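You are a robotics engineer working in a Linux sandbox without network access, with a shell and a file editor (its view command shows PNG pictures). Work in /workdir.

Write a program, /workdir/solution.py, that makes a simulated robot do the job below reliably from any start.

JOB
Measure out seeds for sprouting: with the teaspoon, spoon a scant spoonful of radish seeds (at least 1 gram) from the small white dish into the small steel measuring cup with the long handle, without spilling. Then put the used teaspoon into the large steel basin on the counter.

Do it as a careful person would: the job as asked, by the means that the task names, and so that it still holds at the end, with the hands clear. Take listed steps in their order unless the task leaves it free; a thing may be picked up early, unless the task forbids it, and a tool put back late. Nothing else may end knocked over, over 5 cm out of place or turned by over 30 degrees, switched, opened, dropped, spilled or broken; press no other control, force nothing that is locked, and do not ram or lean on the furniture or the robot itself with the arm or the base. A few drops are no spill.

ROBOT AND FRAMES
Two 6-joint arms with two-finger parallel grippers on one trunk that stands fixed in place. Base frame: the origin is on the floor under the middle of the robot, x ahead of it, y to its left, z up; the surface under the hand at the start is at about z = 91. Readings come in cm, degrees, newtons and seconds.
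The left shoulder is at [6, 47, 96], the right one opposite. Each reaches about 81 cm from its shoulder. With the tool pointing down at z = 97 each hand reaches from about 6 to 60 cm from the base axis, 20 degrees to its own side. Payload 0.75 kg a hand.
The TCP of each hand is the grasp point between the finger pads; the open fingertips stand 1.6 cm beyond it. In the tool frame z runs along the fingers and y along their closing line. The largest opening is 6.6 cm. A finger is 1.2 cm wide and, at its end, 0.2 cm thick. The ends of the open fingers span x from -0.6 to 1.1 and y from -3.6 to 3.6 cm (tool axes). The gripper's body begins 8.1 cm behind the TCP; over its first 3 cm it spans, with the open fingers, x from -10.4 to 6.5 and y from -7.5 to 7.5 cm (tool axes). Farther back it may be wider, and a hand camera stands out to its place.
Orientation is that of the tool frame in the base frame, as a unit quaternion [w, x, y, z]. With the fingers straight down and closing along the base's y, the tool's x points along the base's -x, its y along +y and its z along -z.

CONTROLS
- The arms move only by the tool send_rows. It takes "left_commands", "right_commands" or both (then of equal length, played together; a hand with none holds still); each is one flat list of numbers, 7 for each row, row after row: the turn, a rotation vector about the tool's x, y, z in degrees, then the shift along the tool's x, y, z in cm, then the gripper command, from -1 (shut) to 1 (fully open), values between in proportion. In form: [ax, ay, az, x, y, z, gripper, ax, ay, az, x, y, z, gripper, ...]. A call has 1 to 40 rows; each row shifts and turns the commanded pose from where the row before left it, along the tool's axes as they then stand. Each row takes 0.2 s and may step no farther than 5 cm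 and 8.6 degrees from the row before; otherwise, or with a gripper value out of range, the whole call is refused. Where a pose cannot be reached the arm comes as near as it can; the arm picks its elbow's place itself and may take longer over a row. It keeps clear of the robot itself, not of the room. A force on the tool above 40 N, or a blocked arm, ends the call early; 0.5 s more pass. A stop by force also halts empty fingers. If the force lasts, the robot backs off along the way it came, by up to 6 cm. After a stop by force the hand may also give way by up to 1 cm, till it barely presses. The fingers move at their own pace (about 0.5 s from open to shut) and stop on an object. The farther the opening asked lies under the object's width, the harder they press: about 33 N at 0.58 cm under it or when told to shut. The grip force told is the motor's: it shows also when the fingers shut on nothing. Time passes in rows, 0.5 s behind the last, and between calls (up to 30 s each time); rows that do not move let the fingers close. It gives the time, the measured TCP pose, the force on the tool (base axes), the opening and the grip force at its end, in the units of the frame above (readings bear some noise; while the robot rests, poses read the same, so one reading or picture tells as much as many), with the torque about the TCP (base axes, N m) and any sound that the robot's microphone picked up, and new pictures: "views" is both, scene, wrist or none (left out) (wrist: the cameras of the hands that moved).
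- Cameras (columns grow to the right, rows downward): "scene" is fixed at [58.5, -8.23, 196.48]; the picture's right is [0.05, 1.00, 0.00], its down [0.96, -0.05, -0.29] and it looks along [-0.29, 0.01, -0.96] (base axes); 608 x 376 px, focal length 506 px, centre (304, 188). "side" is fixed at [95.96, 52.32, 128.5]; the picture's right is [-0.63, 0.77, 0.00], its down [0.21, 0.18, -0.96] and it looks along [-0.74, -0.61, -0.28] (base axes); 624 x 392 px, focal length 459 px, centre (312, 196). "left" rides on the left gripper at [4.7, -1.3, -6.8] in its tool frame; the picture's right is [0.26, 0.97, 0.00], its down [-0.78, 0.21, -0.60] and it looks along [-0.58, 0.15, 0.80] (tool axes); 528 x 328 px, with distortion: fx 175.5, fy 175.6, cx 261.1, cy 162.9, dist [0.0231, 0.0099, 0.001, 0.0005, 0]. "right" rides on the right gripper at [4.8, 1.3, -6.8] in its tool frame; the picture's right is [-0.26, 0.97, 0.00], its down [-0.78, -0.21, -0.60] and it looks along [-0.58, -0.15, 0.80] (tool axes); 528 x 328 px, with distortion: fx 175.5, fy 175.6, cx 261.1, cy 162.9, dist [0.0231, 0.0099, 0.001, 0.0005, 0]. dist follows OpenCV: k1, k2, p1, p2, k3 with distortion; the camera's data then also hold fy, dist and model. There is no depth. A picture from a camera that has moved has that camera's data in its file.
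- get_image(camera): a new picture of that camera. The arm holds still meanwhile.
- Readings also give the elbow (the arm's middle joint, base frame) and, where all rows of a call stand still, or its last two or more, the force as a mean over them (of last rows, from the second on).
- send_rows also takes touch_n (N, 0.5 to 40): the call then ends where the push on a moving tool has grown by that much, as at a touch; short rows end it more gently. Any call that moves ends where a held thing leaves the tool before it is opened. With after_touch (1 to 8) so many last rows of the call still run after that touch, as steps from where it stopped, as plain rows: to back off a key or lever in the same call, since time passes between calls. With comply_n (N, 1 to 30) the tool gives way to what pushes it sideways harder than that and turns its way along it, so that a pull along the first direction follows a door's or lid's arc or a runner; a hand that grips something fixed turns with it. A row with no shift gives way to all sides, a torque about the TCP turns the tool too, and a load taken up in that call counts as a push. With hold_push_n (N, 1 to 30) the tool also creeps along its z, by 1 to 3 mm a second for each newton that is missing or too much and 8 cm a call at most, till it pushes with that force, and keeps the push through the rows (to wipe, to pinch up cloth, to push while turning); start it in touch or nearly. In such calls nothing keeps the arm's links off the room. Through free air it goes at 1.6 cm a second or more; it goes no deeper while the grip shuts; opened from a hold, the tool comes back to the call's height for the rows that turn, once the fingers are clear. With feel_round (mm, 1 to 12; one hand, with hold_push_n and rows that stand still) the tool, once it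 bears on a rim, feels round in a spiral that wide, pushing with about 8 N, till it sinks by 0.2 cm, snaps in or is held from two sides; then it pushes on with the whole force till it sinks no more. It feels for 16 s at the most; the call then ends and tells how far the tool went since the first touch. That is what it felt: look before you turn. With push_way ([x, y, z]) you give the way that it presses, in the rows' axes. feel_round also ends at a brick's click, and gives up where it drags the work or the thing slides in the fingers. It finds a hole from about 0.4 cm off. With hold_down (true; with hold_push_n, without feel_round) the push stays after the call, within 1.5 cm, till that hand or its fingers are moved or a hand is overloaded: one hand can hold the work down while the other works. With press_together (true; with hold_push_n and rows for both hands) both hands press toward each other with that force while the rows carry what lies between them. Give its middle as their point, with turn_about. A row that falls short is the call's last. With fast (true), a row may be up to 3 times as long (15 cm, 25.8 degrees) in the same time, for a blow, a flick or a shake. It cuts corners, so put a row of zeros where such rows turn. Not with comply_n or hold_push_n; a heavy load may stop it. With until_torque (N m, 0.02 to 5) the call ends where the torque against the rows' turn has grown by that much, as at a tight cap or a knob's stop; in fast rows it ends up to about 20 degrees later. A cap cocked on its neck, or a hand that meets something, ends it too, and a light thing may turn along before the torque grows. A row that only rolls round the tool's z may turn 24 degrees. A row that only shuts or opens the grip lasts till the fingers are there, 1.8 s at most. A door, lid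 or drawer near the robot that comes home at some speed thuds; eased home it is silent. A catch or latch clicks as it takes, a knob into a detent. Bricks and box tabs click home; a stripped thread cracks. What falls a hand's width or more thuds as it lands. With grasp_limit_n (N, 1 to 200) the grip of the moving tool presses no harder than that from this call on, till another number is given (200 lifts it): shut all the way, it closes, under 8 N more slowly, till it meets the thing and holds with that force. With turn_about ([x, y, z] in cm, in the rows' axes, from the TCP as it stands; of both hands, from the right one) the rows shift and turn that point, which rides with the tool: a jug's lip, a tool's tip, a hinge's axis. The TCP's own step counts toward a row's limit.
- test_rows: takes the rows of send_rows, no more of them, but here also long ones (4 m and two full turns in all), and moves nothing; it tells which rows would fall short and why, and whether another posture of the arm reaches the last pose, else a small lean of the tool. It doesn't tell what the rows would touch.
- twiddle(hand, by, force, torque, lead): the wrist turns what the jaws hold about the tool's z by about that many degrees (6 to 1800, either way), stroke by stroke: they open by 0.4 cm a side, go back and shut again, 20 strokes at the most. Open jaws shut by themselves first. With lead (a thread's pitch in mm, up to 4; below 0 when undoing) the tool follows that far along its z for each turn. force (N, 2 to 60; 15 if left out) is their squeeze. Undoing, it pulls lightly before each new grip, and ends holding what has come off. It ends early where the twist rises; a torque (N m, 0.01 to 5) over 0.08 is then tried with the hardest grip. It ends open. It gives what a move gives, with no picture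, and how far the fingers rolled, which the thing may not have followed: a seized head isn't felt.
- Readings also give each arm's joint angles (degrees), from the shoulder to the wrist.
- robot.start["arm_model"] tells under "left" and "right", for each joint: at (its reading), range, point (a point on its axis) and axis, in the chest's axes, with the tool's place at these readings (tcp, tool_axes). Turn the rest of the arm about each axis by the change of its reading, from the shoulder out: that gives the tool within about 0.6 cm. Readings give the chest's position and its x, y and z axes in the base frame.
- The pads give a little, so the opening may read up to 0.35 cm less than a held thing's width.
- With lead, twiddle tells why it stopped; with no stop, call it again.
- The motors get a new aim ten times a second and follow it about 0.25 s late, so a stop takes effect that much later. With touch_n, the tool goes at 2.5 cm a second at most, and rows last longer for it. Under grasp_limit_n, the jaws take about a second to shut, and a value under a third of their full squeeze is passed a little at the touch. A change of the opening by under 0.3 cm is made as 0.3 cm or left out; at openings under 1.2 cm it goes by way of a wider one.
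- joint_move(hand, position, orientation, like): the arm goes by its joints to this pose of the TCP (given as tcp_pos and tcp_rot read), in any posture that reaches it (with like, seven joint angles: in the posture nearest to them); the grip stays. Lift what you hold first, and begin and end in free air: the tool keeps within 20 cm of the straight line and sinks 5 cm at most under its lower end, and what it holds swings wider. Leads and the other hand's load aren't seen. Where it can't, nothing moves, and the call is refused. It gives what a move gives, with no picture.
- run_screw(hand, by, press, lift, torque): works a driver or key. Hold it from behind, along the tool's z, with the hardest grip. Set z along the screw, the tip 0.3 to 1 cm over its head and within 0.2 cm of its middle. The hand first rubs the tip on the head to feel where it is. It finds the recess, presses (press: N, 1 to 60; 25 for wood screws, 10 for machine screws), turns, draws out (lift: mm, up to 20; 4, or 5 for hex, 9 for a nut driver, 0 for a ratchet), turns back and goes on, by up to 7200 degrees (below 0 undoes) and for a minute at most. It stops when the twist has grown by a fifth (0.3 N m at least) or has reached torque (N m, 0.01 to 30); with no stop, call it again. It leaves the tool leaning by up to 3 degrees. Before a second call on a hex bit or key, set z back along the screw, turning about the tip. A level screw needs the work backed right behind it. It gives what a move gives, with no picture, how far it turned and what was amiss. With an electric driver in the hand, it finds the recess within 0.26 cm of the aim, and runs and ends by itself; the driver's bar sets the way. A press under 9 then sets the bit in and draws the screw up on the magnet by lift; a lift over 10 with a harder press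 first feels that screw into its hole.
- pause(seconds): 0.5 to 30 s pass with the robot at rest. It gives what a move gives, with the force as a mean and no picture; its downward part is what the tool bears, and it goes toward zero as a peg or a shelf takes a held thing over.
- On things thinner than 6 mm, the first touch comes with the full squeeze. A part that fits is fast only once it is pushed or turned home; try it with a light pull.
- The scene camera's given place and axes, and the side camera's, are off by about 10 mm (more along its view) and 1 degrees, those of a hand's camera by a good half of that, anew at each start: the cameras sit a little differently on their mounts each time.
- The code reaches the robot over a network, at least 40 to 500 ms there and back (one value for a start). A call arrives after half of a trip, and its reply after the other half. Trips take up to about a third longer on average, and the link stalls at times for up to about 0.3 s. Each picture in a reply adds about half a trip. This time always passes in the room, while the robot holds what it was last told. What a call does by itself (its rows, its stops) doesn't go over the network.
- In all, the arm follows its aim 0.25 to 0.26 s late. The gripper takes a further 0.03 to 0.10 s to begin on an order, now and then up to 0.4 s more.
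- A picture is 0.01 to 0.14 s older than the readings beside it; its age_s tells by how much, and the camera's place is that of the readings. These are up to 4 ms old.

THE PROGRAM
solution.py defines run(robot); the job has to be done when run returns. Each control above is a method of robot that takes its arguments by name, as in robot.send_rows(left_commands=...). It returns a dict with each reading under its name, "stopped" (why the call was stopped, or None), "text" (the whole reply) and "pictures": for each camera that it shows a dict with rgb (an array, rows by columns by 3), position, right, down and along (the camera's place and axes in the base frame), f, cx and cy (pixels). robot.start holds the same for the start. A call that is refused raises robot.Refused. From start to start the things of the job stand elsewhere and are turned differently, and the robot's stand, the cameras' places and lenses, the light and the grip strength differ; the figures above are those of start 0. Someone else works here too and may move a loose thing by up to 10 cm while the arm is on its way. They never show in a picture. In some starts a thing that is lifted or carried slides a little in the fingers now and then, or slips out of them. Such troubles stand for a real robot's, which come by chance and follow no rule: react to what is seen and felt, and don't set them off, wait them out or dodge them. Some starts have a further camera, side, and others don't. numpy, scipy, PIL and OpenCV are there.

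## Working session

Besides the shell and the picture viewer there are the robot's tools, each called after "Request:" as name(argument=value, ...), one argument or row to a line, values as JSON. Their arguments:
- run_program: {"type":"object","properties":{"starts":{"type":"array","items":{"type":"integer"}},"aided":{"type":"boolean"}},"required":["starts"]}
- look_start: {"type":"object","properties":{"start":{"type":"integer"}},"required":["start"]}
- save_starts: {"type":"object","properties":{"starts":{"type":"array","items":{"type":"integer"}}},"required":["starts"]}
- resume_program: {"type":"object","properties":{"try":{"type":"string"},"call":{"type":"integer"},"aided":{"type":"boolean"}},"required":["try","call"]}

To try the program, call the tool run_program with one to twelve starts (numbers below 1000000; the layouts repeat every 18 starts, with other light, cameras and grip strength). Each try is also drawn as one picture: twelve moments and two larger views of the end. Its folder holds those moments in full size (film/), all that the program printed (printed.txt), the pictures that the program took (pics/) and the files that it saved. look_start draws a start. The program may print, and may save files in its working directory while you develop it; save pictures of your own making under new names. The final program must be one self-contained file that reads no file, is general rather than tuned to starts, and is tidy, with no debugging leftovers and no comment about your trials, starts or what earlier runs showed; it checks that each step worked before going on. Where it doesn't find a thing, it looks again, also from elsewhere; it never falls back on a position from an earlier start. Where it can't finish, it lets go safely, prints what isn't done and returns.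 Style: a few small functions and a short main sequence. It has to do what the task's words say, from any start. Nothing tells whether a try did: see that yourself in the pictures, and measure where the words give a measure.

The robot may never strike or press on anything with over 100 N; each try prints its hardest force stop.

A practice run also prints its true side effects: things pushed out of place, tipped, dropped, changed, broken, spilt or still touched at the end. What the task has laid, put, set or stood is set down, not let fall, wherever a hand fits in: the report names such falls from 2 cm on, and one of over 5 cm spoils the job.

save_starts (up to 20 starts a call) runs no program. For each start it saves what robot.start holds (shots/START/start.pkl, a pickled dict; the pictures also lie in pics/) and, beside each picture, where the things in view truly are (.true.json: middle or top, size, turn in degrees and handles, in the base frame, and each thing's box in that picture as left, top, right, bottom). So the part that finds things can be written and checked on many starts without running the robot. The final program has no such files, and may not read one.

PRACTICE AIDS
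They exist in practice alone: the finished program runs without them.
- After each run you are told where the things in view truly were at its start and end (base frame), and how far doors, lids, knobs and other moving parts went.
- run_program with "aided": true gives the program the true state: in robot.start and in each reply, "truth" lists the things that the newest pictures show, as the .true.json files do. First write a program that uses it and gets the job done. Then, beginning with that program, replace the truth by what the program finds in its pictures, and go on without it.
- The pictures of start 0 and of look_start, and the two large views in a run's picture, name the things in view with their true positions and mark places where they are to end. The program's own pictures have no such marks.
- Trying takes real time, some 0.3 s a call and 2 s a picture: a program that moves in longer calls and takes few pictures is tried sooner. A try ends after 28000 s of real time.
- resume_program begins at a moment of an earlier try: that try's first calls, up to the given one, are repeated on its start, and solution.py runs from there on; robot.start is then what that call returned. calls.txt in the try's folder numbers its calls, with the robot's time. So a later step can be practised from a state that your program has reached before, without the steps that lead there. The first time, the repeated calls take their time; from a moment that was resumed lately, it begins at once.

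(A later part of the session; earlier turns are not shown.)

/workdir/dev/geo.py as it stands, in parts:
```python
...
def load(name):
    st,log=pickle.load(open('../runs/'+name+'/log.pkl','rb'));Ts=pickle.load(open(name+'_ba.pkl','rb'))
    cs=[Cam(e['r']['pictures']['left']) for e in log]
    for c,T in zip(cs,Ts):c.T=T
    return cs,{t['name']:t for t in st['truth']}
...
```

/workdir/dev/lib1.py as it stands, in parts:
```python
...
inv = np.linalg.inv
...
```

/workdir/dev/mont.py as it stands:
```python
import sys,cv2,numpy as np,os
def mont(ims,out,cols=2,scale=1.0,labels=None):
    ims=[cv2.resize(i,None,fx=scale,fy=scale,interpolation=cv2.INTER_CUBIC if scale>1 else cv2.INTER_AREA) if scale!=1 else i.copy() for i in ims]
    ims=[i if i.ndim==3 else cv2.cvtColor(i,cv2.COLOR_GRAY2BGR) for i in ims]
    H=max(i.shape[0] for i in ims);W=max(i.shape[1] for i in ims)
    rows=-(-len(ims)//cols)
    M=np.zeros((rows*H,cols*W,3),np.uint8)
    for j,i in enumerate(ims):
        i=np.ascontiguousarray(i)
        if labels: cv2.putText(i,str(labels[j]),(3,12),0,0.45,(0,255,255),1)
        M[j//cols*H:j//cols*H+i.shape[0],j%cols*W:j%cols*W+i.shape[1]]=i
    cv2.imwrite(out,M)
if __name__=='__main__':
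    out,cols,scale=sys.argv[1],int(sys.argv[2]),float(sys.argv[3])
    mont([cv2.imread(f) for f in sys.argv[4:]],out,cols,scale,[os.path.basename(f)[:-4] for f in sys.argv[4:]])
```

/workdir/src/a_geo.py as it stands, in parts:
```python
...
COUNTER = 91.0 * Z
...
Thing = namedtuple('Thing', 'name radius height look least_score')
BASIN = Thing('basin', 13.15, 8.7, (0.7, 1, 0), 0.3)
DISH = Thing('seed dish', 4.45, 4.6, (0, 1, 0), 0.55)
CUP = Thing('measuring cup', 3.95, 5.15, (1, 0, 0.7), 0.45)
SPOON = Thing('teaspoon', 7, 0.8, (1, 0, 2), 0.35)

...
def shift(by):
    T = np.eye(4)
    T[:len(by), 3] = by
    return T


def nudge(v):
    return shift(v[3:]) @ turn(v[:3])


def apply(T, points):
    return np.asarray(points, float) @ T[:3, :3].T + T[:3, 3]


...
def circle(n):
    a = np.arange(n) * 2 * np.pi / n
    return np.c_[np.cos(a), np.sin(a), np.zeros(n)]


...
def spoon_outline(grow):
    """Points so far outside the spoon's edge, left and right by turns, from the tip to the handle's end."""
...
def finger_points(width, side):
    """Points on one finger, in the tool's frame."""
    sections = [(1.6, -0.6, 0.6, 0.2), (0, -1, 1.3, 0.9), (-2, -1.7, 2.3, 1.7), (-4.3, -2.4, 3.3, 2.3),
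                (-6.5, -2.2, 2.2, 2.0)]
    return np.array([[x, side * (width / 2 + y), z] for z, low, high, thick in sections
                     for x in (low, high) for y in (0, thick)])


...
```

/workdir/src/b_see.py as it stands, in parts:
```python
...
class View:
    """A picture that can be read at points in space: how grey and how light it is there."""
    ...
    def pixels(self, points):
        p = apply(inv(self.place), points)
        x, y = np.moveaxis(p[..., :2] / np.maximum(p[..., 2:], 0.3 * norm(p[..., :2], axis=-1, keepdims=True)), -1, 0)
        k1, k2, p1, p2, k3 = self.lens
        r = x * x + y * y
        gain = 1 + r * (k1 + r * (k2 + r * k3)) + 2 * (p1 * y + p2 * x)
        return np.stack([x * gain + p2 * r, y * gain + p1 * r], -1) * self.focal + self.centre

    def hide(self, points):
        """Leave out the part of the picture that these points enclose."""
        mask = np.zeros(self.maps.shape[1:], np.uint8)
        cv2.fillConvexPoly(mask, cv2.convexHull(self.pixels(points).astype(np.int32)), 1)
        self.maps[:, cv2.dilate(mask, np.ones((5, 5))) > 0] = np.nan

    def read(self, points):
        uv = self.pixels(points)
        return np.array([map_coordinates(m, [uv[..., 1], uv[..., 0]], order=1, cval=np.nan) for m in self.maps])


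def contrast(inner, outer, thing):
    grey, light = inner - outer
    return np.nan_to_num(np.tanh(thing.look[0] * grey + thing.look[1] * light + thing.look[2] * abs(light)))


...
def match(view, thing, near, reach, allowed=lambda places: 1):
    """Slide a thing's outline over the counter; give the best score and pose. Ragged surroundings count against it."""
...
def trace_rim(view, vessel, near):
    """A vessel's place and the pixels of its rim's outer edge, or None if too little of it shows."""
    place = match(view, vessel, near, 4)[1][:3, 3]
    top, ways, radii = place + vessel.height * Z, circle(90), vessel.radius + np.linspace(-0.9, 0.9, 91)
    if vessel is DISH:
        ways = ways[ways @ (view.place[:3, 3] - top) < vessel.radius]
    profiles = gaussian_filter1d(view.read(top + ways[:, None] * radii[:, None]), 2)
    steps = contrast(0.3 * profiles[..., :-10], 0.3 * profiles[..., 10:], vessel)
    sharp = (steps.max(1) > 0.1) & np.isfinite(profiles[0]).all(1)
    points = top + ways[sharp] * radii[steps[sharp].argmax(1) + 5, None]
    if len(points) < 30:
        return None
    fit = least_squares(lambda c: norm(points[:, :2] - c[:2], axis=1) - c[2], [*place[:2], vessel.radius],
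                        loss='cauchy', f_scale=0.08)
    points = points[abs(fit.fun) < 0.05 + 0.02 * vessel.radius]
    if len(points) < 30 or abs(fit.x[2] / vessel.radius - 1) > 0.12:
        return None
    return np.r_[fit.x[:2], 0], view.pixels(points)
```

```bash
cd /workdir/dev; cat > t_rim.py <<'E'
import pickle,json,time,sys
from mont import mont
exec(open('../src/a_geo.py').read()+open('../src/b_see.py').read())
np.set_printoptions(precision=2,suppress=True,linewidth=200)
ims=[]
for s in (0,9,12):
    st,log=pickle.load(open(f'../runs/004_start{s}/log.pkl','rb'))
    Ts=pickle.load(open(f'004_start{s}_ba.pkl','rb'))
    T={t['name']:t for t in json.load(open(f'../shots/{s}/pics/000_scene.true.json'))['things']}
    tr={BASIN:np.array(T['basin']['top']),DISH:np.array(T['radish seed dish']['centre']),CUP:np.array(T['measuring cup']['centre'])-4.35*X}
    obs={k:[] for k in tr}
    for j,(e,C) in enumerate(zip(log,Ts)):
        v=View(e['r']['pictures']['left']);im=e['r']['pictures']['left']['rgb'][...,::-1].copy()
        w,x,y,z=e['r']['left_tcp_rot'];G=shift(np.array(e['r']['left_tcp_pos'])-COUNTER);G[:3,:3]=Rotation.from_quat([x,y,z,w]).as_matrix()
        for side in (1,-1): v.hide(apply(G,finger_points(e['r']['left_grip_width'],side)))
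        v.place=shift(-COUNTER)@C
        im[np.isnan(v.maps[0]),0]+=60
        for k,p in tr.items():
            o=trace_rim(v,k,p*[1,1,0])
            if o:
                obs[k].append((v,o))
                for u in o[1]: cv2.circle(im,tuple(np.rint(u).astype(int)),1,(0,0,255),-1)
        if j%8==s%5: ims.append(im)
    for k,O in obs.items():
        if not O: continue
        def res(x):
            out=[]
            for v,(pl,uv) in O:
                d=cv2.undistortPoints(uv[:,None],np.array([[v.focal[0],0,v.centre[0]],[0,v.focal[1],v.centre[1]],[0,0,1]]),np.array(v.lens))[:,0]
                d=np.c_[d,np.ones(len(d))]@v.place[:3,:3].T;o=v.place[:3,3]
                out.append(norm((o+d*((x[2]-o[2])/d[:,2:]))[:,:2]-x[:2],axis=1)-x[3])
            return np.hstack(out)
        f=least_squares(res,[*tr[k][:2],k.height,k.radius],loss='cauchy',f_scale=.05)
        print(s,k.name,len(O),f.x-[*tr[k][:2],0,0],'med res',np.median(abs(f.fun)).round(3),np.sort([norm(o[1][0][:2]-f.x[:2]) for o in O])[[len(O)//2,-3,-2,-1]])
mont(ims,'../pics/m.png',3,1)
E
python3 t_rim.py
```

```text
Traceback (most recent call last):
  File "/workdir/dev/t_rim.py", line 34, in <module>
    print(s,k.name,len(O),f.x-[*tr[k][:2],0,0],'med res',np.median(abs(f.fun)).round(3),np.sort([norm(o[1][0][:2]-f.x[:2]) for o in O])[[len(O)//2,-3,-2,-1]])
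                                                                                        ~~~~~~~~~~~~~~~~~~~~~~~~~~~~~~~~~~~~~~~~~~~~~~~^^^^^^^^^^^^^^^^^^^^^^
IndexError: index -3 is out of bounds for axis 0 with size 1
```

View /workdir/pics/m.png

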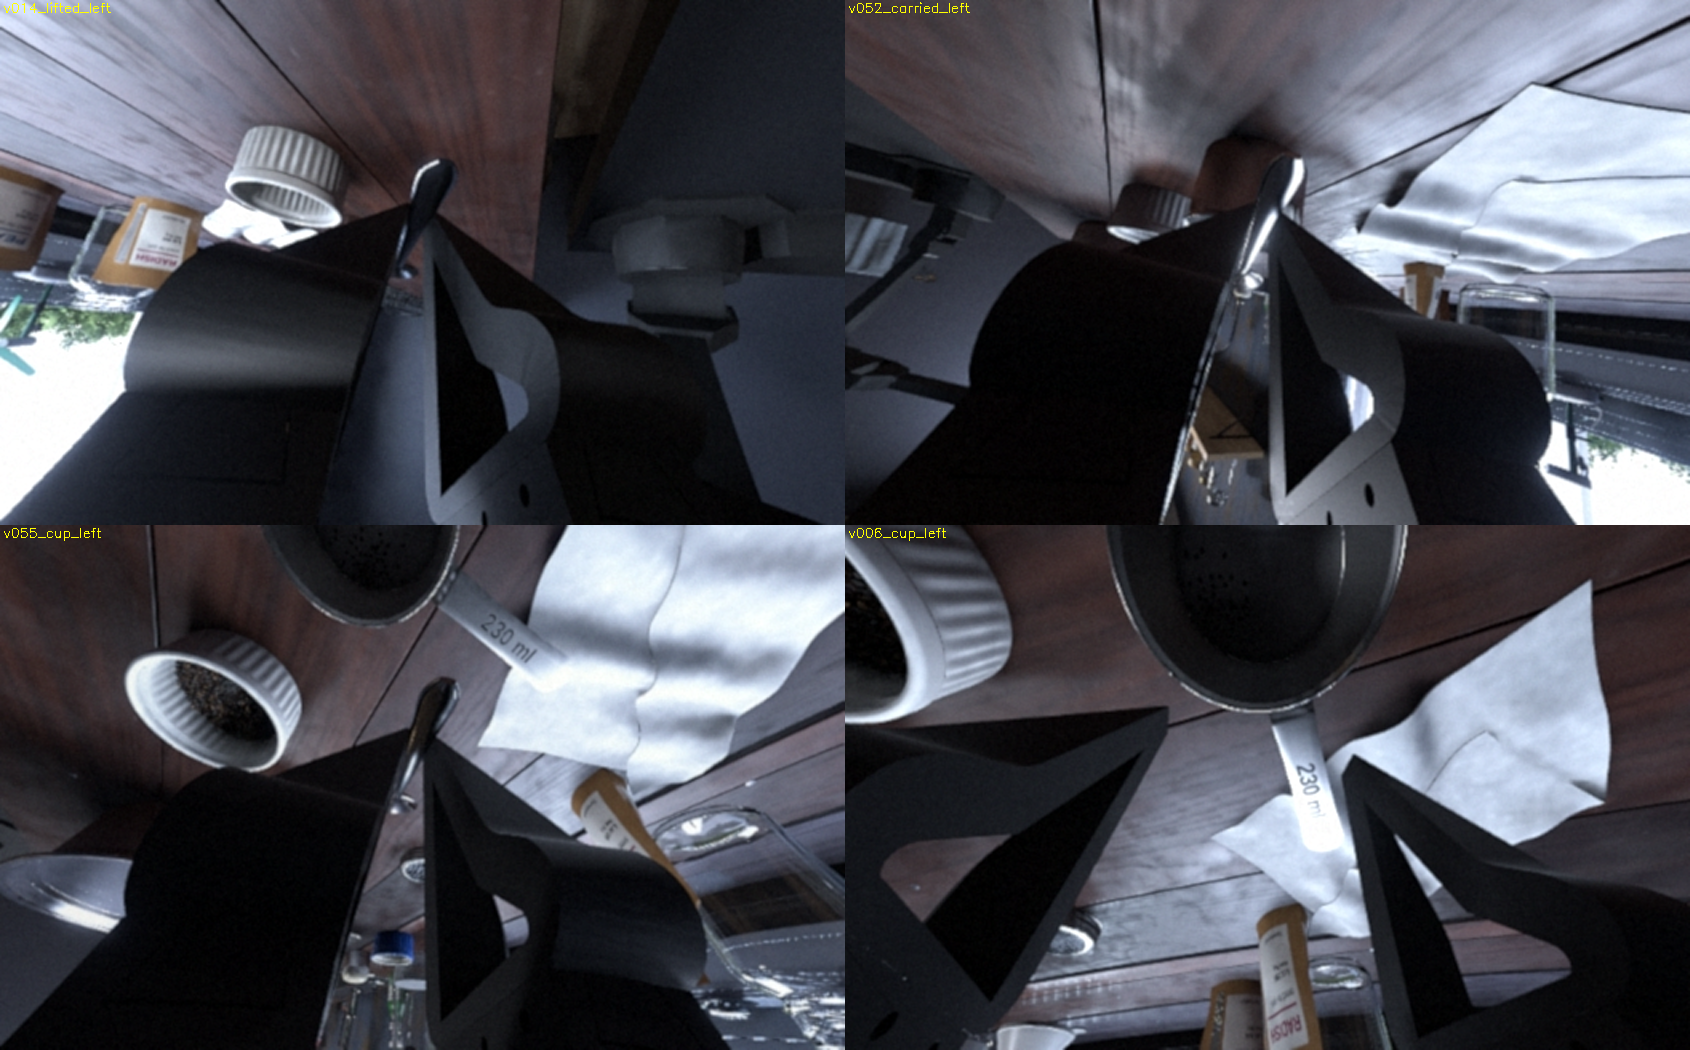

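```bash
cd /workdir/dev; sed -i 's/if not O: continue/if len(O)<3: continue/' t_rim.py; python3 t_rim.py
```

```text
0 seed dish 21 [-0.01  0.01  4.65  4.48] med res 0.015 [0.03 0.04 0.05 0.06]
0 measuring cup 15 [-0.42  0.11  5.2   3.94] med res 0.047 [0.09 0.22 0.25 0.3 ]
9 seed dish 28 [-0.02  0.01  4.59  4.48] med res 0.014 [0.02 0.04 0.05 0.08]
9 measuring cup 17 [-0.18  0.17  5.18  3.98] med res 0.051 [0.08 0.21 0.22 0.35]
12 seed dish 24 [-0.01  0.01  4.61  4.46] med res 0.014 [0.02 0.04 0.05 0.06]
12 measuring cup 16 [ 0.11 -0.04  5.17  4.06] med res 0.048 [0.08 0.16 0.16 0.26]
```

View /workdir/pics/m.png

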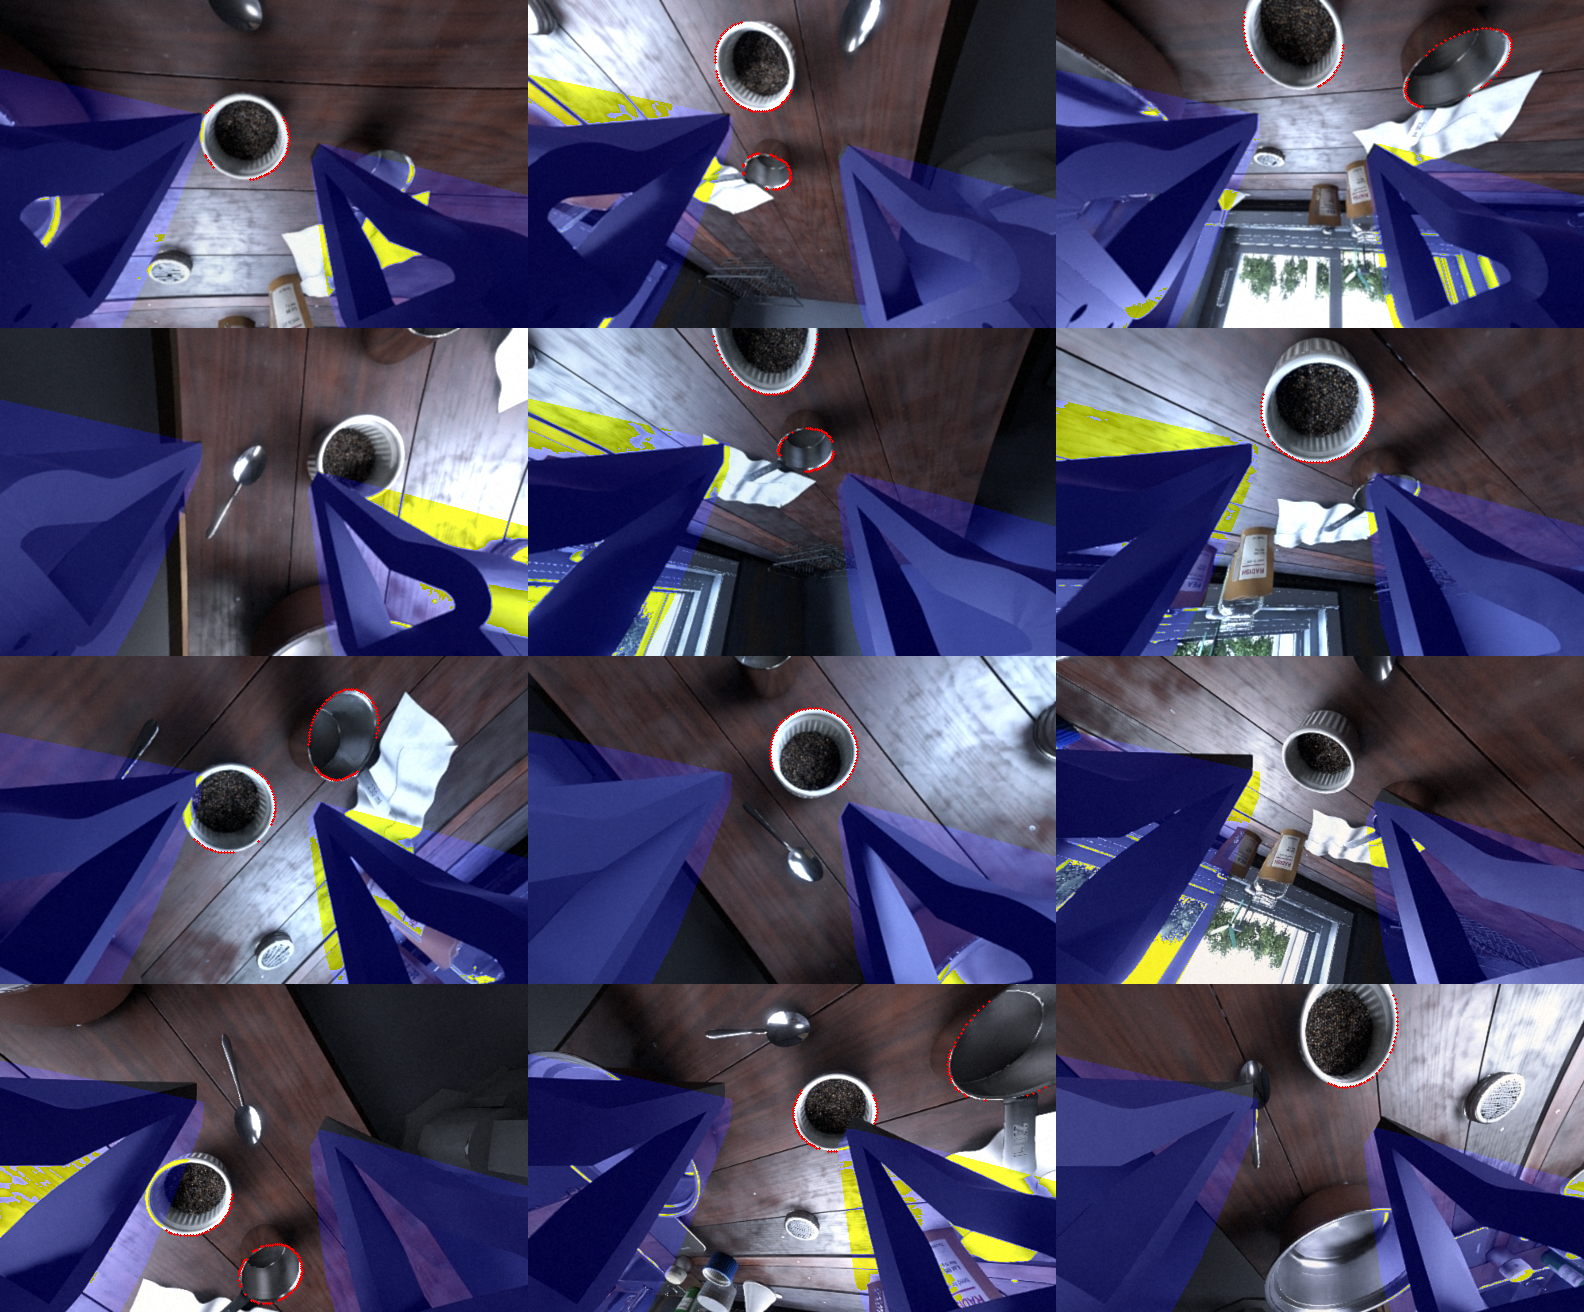

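```bash
cd /workdir && python3 - <<'E'
a=open('src/a_geo.py').read()
a=a.replace("4.45, 4.6, (0, 1, 0), 0.55","4.47, 4.6, (0, 1, 0), 0.55").replace("3.95, 5.15, (1, 0, 0.7), 0.45","4.0, 5.2, (1, 0, 0.7), 0.55").replace("(0.7, 1, 0), 0.3","(0.7, 1, 0), 0.3").replace("(1, 0, 2), 0.35","(1, 0, 2), 0.5")
open('src/a_geo.py','w').write(a)
a=open('src/b_see.py').read()
a=a.replace('''    def hide(self''','''    def rays(self, points):
        """The directions, in the camera's own frame, in which these points are seen."""
        return apply(inv(self.place), points)

    def hide(self''').replace("return np.r_[fit.x[:2], 0], view.pixels(points)","return np.r_[fit.x[:2], 0], view.rays(points)").replace("the pixels of its rim's outer edge","the camera's rays to its rim's outer edge")
a+='''

def handle_bearing(view, cup):
    ways = circle(72)[:, None]
    along, across = cup + CUP.height * Z + ways * np.linspace(5, 12, 15)[:, None], 1.6 * np.cross(Z, ways)
    score = sum(contrast(view.read(along), view.read(along + side * across), CUP) for side in (1, -1))
    return 5 * score.mean(1).argmax()


def fit_spoon(view, guess, freedom):
    """Score and pose of the spoon after fitting its outline, within about so many degrees and cm of the guess."""
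    free = np.diag(freedom)[np.nonzero(freedom)]
    v = np.zeros(len(free))
    for grow in (0.3, 0.13):
        outline = np.array([spoon_outline(-grow), spoon_outline(grow)])

        def cost(v):
            seen = view.read(apply(guess @ nudge(v @ free), outline))
            return 0.005 * v @ v - contrast(seen[:, 0], seen[:, 1], SPOON).mean()

        fit = minimize(cost, v, method='Nelder-Mead', tol=0.005,
                       options={'initial_simplex': v + 0.5 * np.eye(len(v) + 1, len(v))})
        v = fit.x
    return -fit.fun, guess @ nudge(v @ free)
'''
open('src/b_see.py','w').write(a)
E
cat > dev/t_edge.py <<'E'
import pickle,json,time,sys
from mont import mont
exec(open('../src/a_geo.py').read()+open('../src/b_see.py').read())
np.set_printoptions(precision=2,suppress=True,linewidth=200)
P=[];H=[]
for s in range(54):
    d=pickle.load(open(f'../shots/{s}/start.pkl','rb'));v=View(d['pictures']['scene'])
    T={t['name']:t for t in json.load(open(f'../shots/{s}/pics/000_scene.true.json'))['things']}
    c=match(v,CUP,np.array(T['measuring cup']['centre'])*[1,1,0]-4.35*X,5)[1][:3,3]
    H.append(handle_bearing(v,c))
    xs=c[0]+np.arange(-36,0,.25);pts=xs[:,None,None]*X+np.arange(-12,18,.5)[None,:,None]*Y
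    P.append(np.nanmedian(v.read(pts),2))
P=np.nan_to_num(np.array(P));print(H)
D=abs(P[...,4:]-P[...,:-4])
ims=[np.clip(P[:,0]*70+150,0,255),np.clip((P[:,1]-5.6)*130,0,255),np.clip((D[:,0]*.5+D[:,1]*2)*200,0,255)]
mont([cv2.resize(i.astype(np.uint8),None,fx=4,fy=10,interpolation=0) for i in ims],'../pics/m.png',3)
E
cd dev; python3 t_edge.py 2>&1 | grep -v -i warn
```

```text
[np.int64(0), np.int64(0), np.int64(0), np.int64(0), np.int64(0), np.int64(0), np.int64(0), np.int64(0), np.int64(0), np.int64(0), np.int64(0), np.int64(0), np.int64(0), np.int64(0), np.int64(0), np.int64(0), np.int64(0), np.int64(0), np.int64(0), np.int64(0), np.int64(0), np.int64(0), np.int64(0), np.int64(0), np.int64(0), np.int64(0), np.int64(0), np.int64(0), np.int64(0), np.int64(0), np.int64(0), np.int64(0), np.int64(0), np.int64(0), np.int64(0), np.int64(0), np.int64(355), np.int64(355), np.int64(0), np.int64(0), np.int64(0), np.int64(0), np.int64(0), np.int64(0), np.int64(0), np.int64(0), np.int64(0), np.int64(0), np.int64(0), np.int64(0), np.int64(0), np.int64(0), np.int64(0), np.int64(0)]
```

View /workdir/pics/m.png

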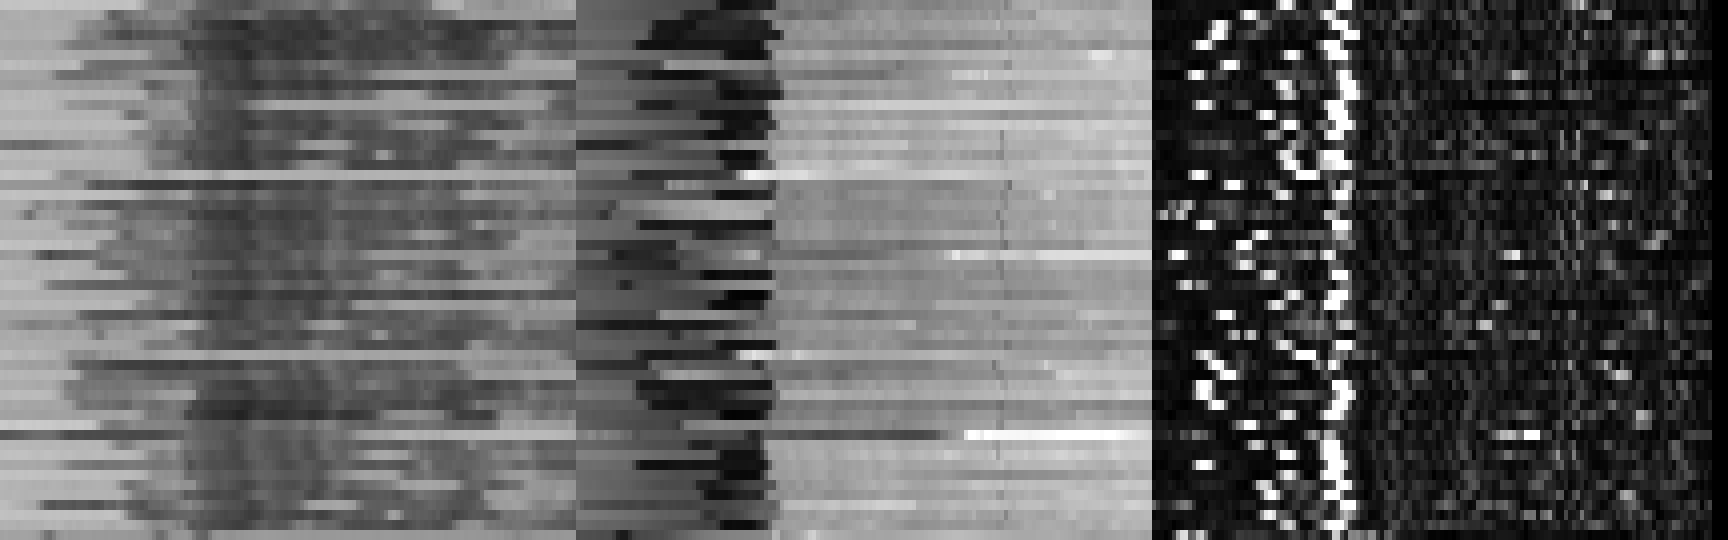

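```bash
cd /workdir/dev && cat > t_edge.py <<'E'
import pickle,json,time,sys
exec(open('../src/a_geo.py').read()+open('../src/b_see.py').read())
np.set_printoptions(precision=2,suppress=True,linewidth=200)
R=[]
for s in range(54):
    d=pickle.load(open(f'../shots/{s}/start.pkl','rb'));v=View(d['pictures']['scene'])
    T={t['name']:t for t in json.load(open(f'../shots/{s}/pics/000_scene.true.json'))['things']}
    c=match(v,CUP,np.array(T['measuring cup']['centre'])*[1,1,0]-4.35*X,5)[1][:3,3]
    xs=c[0]-np.arange(0,36,.25);pts=xs[:,None,None]*X+np.arange(-15,25,.5)[None,:,None]*Y
    st=np.median(abs(v.read(pts+0.7*X)-v.read(pts-0.7*X)).T@[0.2,1],0)
    st2=np.median(np.nan_to_num(abs(v.read(pts+0.7*X)-v.read(pts-0.7*X))[1]),1)
    e=abs(xs-c[0]+23.9)<1.2;n=xs-c[0]>-22
    R.append([np.nanmax(st[e]),np.nanmax(st[n]),st2[e].max(),st2[n].max()])
R=np.array(R);print(np.sort(R,0)[[0,1,2,27,-3,-2,-1]])
E
python3 t_edge.py
```

```text
[[0.26 0.19 0.16 0.13]
 [0.27 0.2  0.19 0.13]
 [0.27 0.2  0.2  0.14]
 [0.79 0.25 0.74 0.2 ]
 [1.27 0.37 1.16 0.31]
 [1.27 0.38 1.17 0.32]
 [1.29 0.43 1.18 0.33]]
```

```bash
cd /workdir/dev && python3 - <<'E'
s=open('t_edge.py').read()
s=s.replace("st=np.median(abs(v.read(pts+0.7*X)-v.read(pts-0.7*X)).T@[0.2,1],0)","o=np.linspace(.4,1.2,80)[None,:,None]*X;o=o[:,np.arange(80)*37%80];D=np.nanmedian(v.read(pts+o)-v.read(pts-o),2);st=abs(D[1])")
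s=s.replace("st2=np.median(np.nan_to_num(abs(v.read(pts+0.7*X)-v.read(pts-0.7*X))[1]),1)","st2=abs(D[1])+.3*abs(D[0])")
open('t_edge.py','w').write(s)
E
python3 t_edge.py
```

```text
[[0.04 0.05 0.08 0.09]
 [0.09 0.06 0.15 0.09]
 [0.12 0.06 0.16 0.1 ]
 [0.7  0.09 0.78 0.12]
 [1.09 0.16 1.26 0.17]
 [1.13 0.17 1.28 0.18]
 [1.14 0.18 1.32 0.21]]
```

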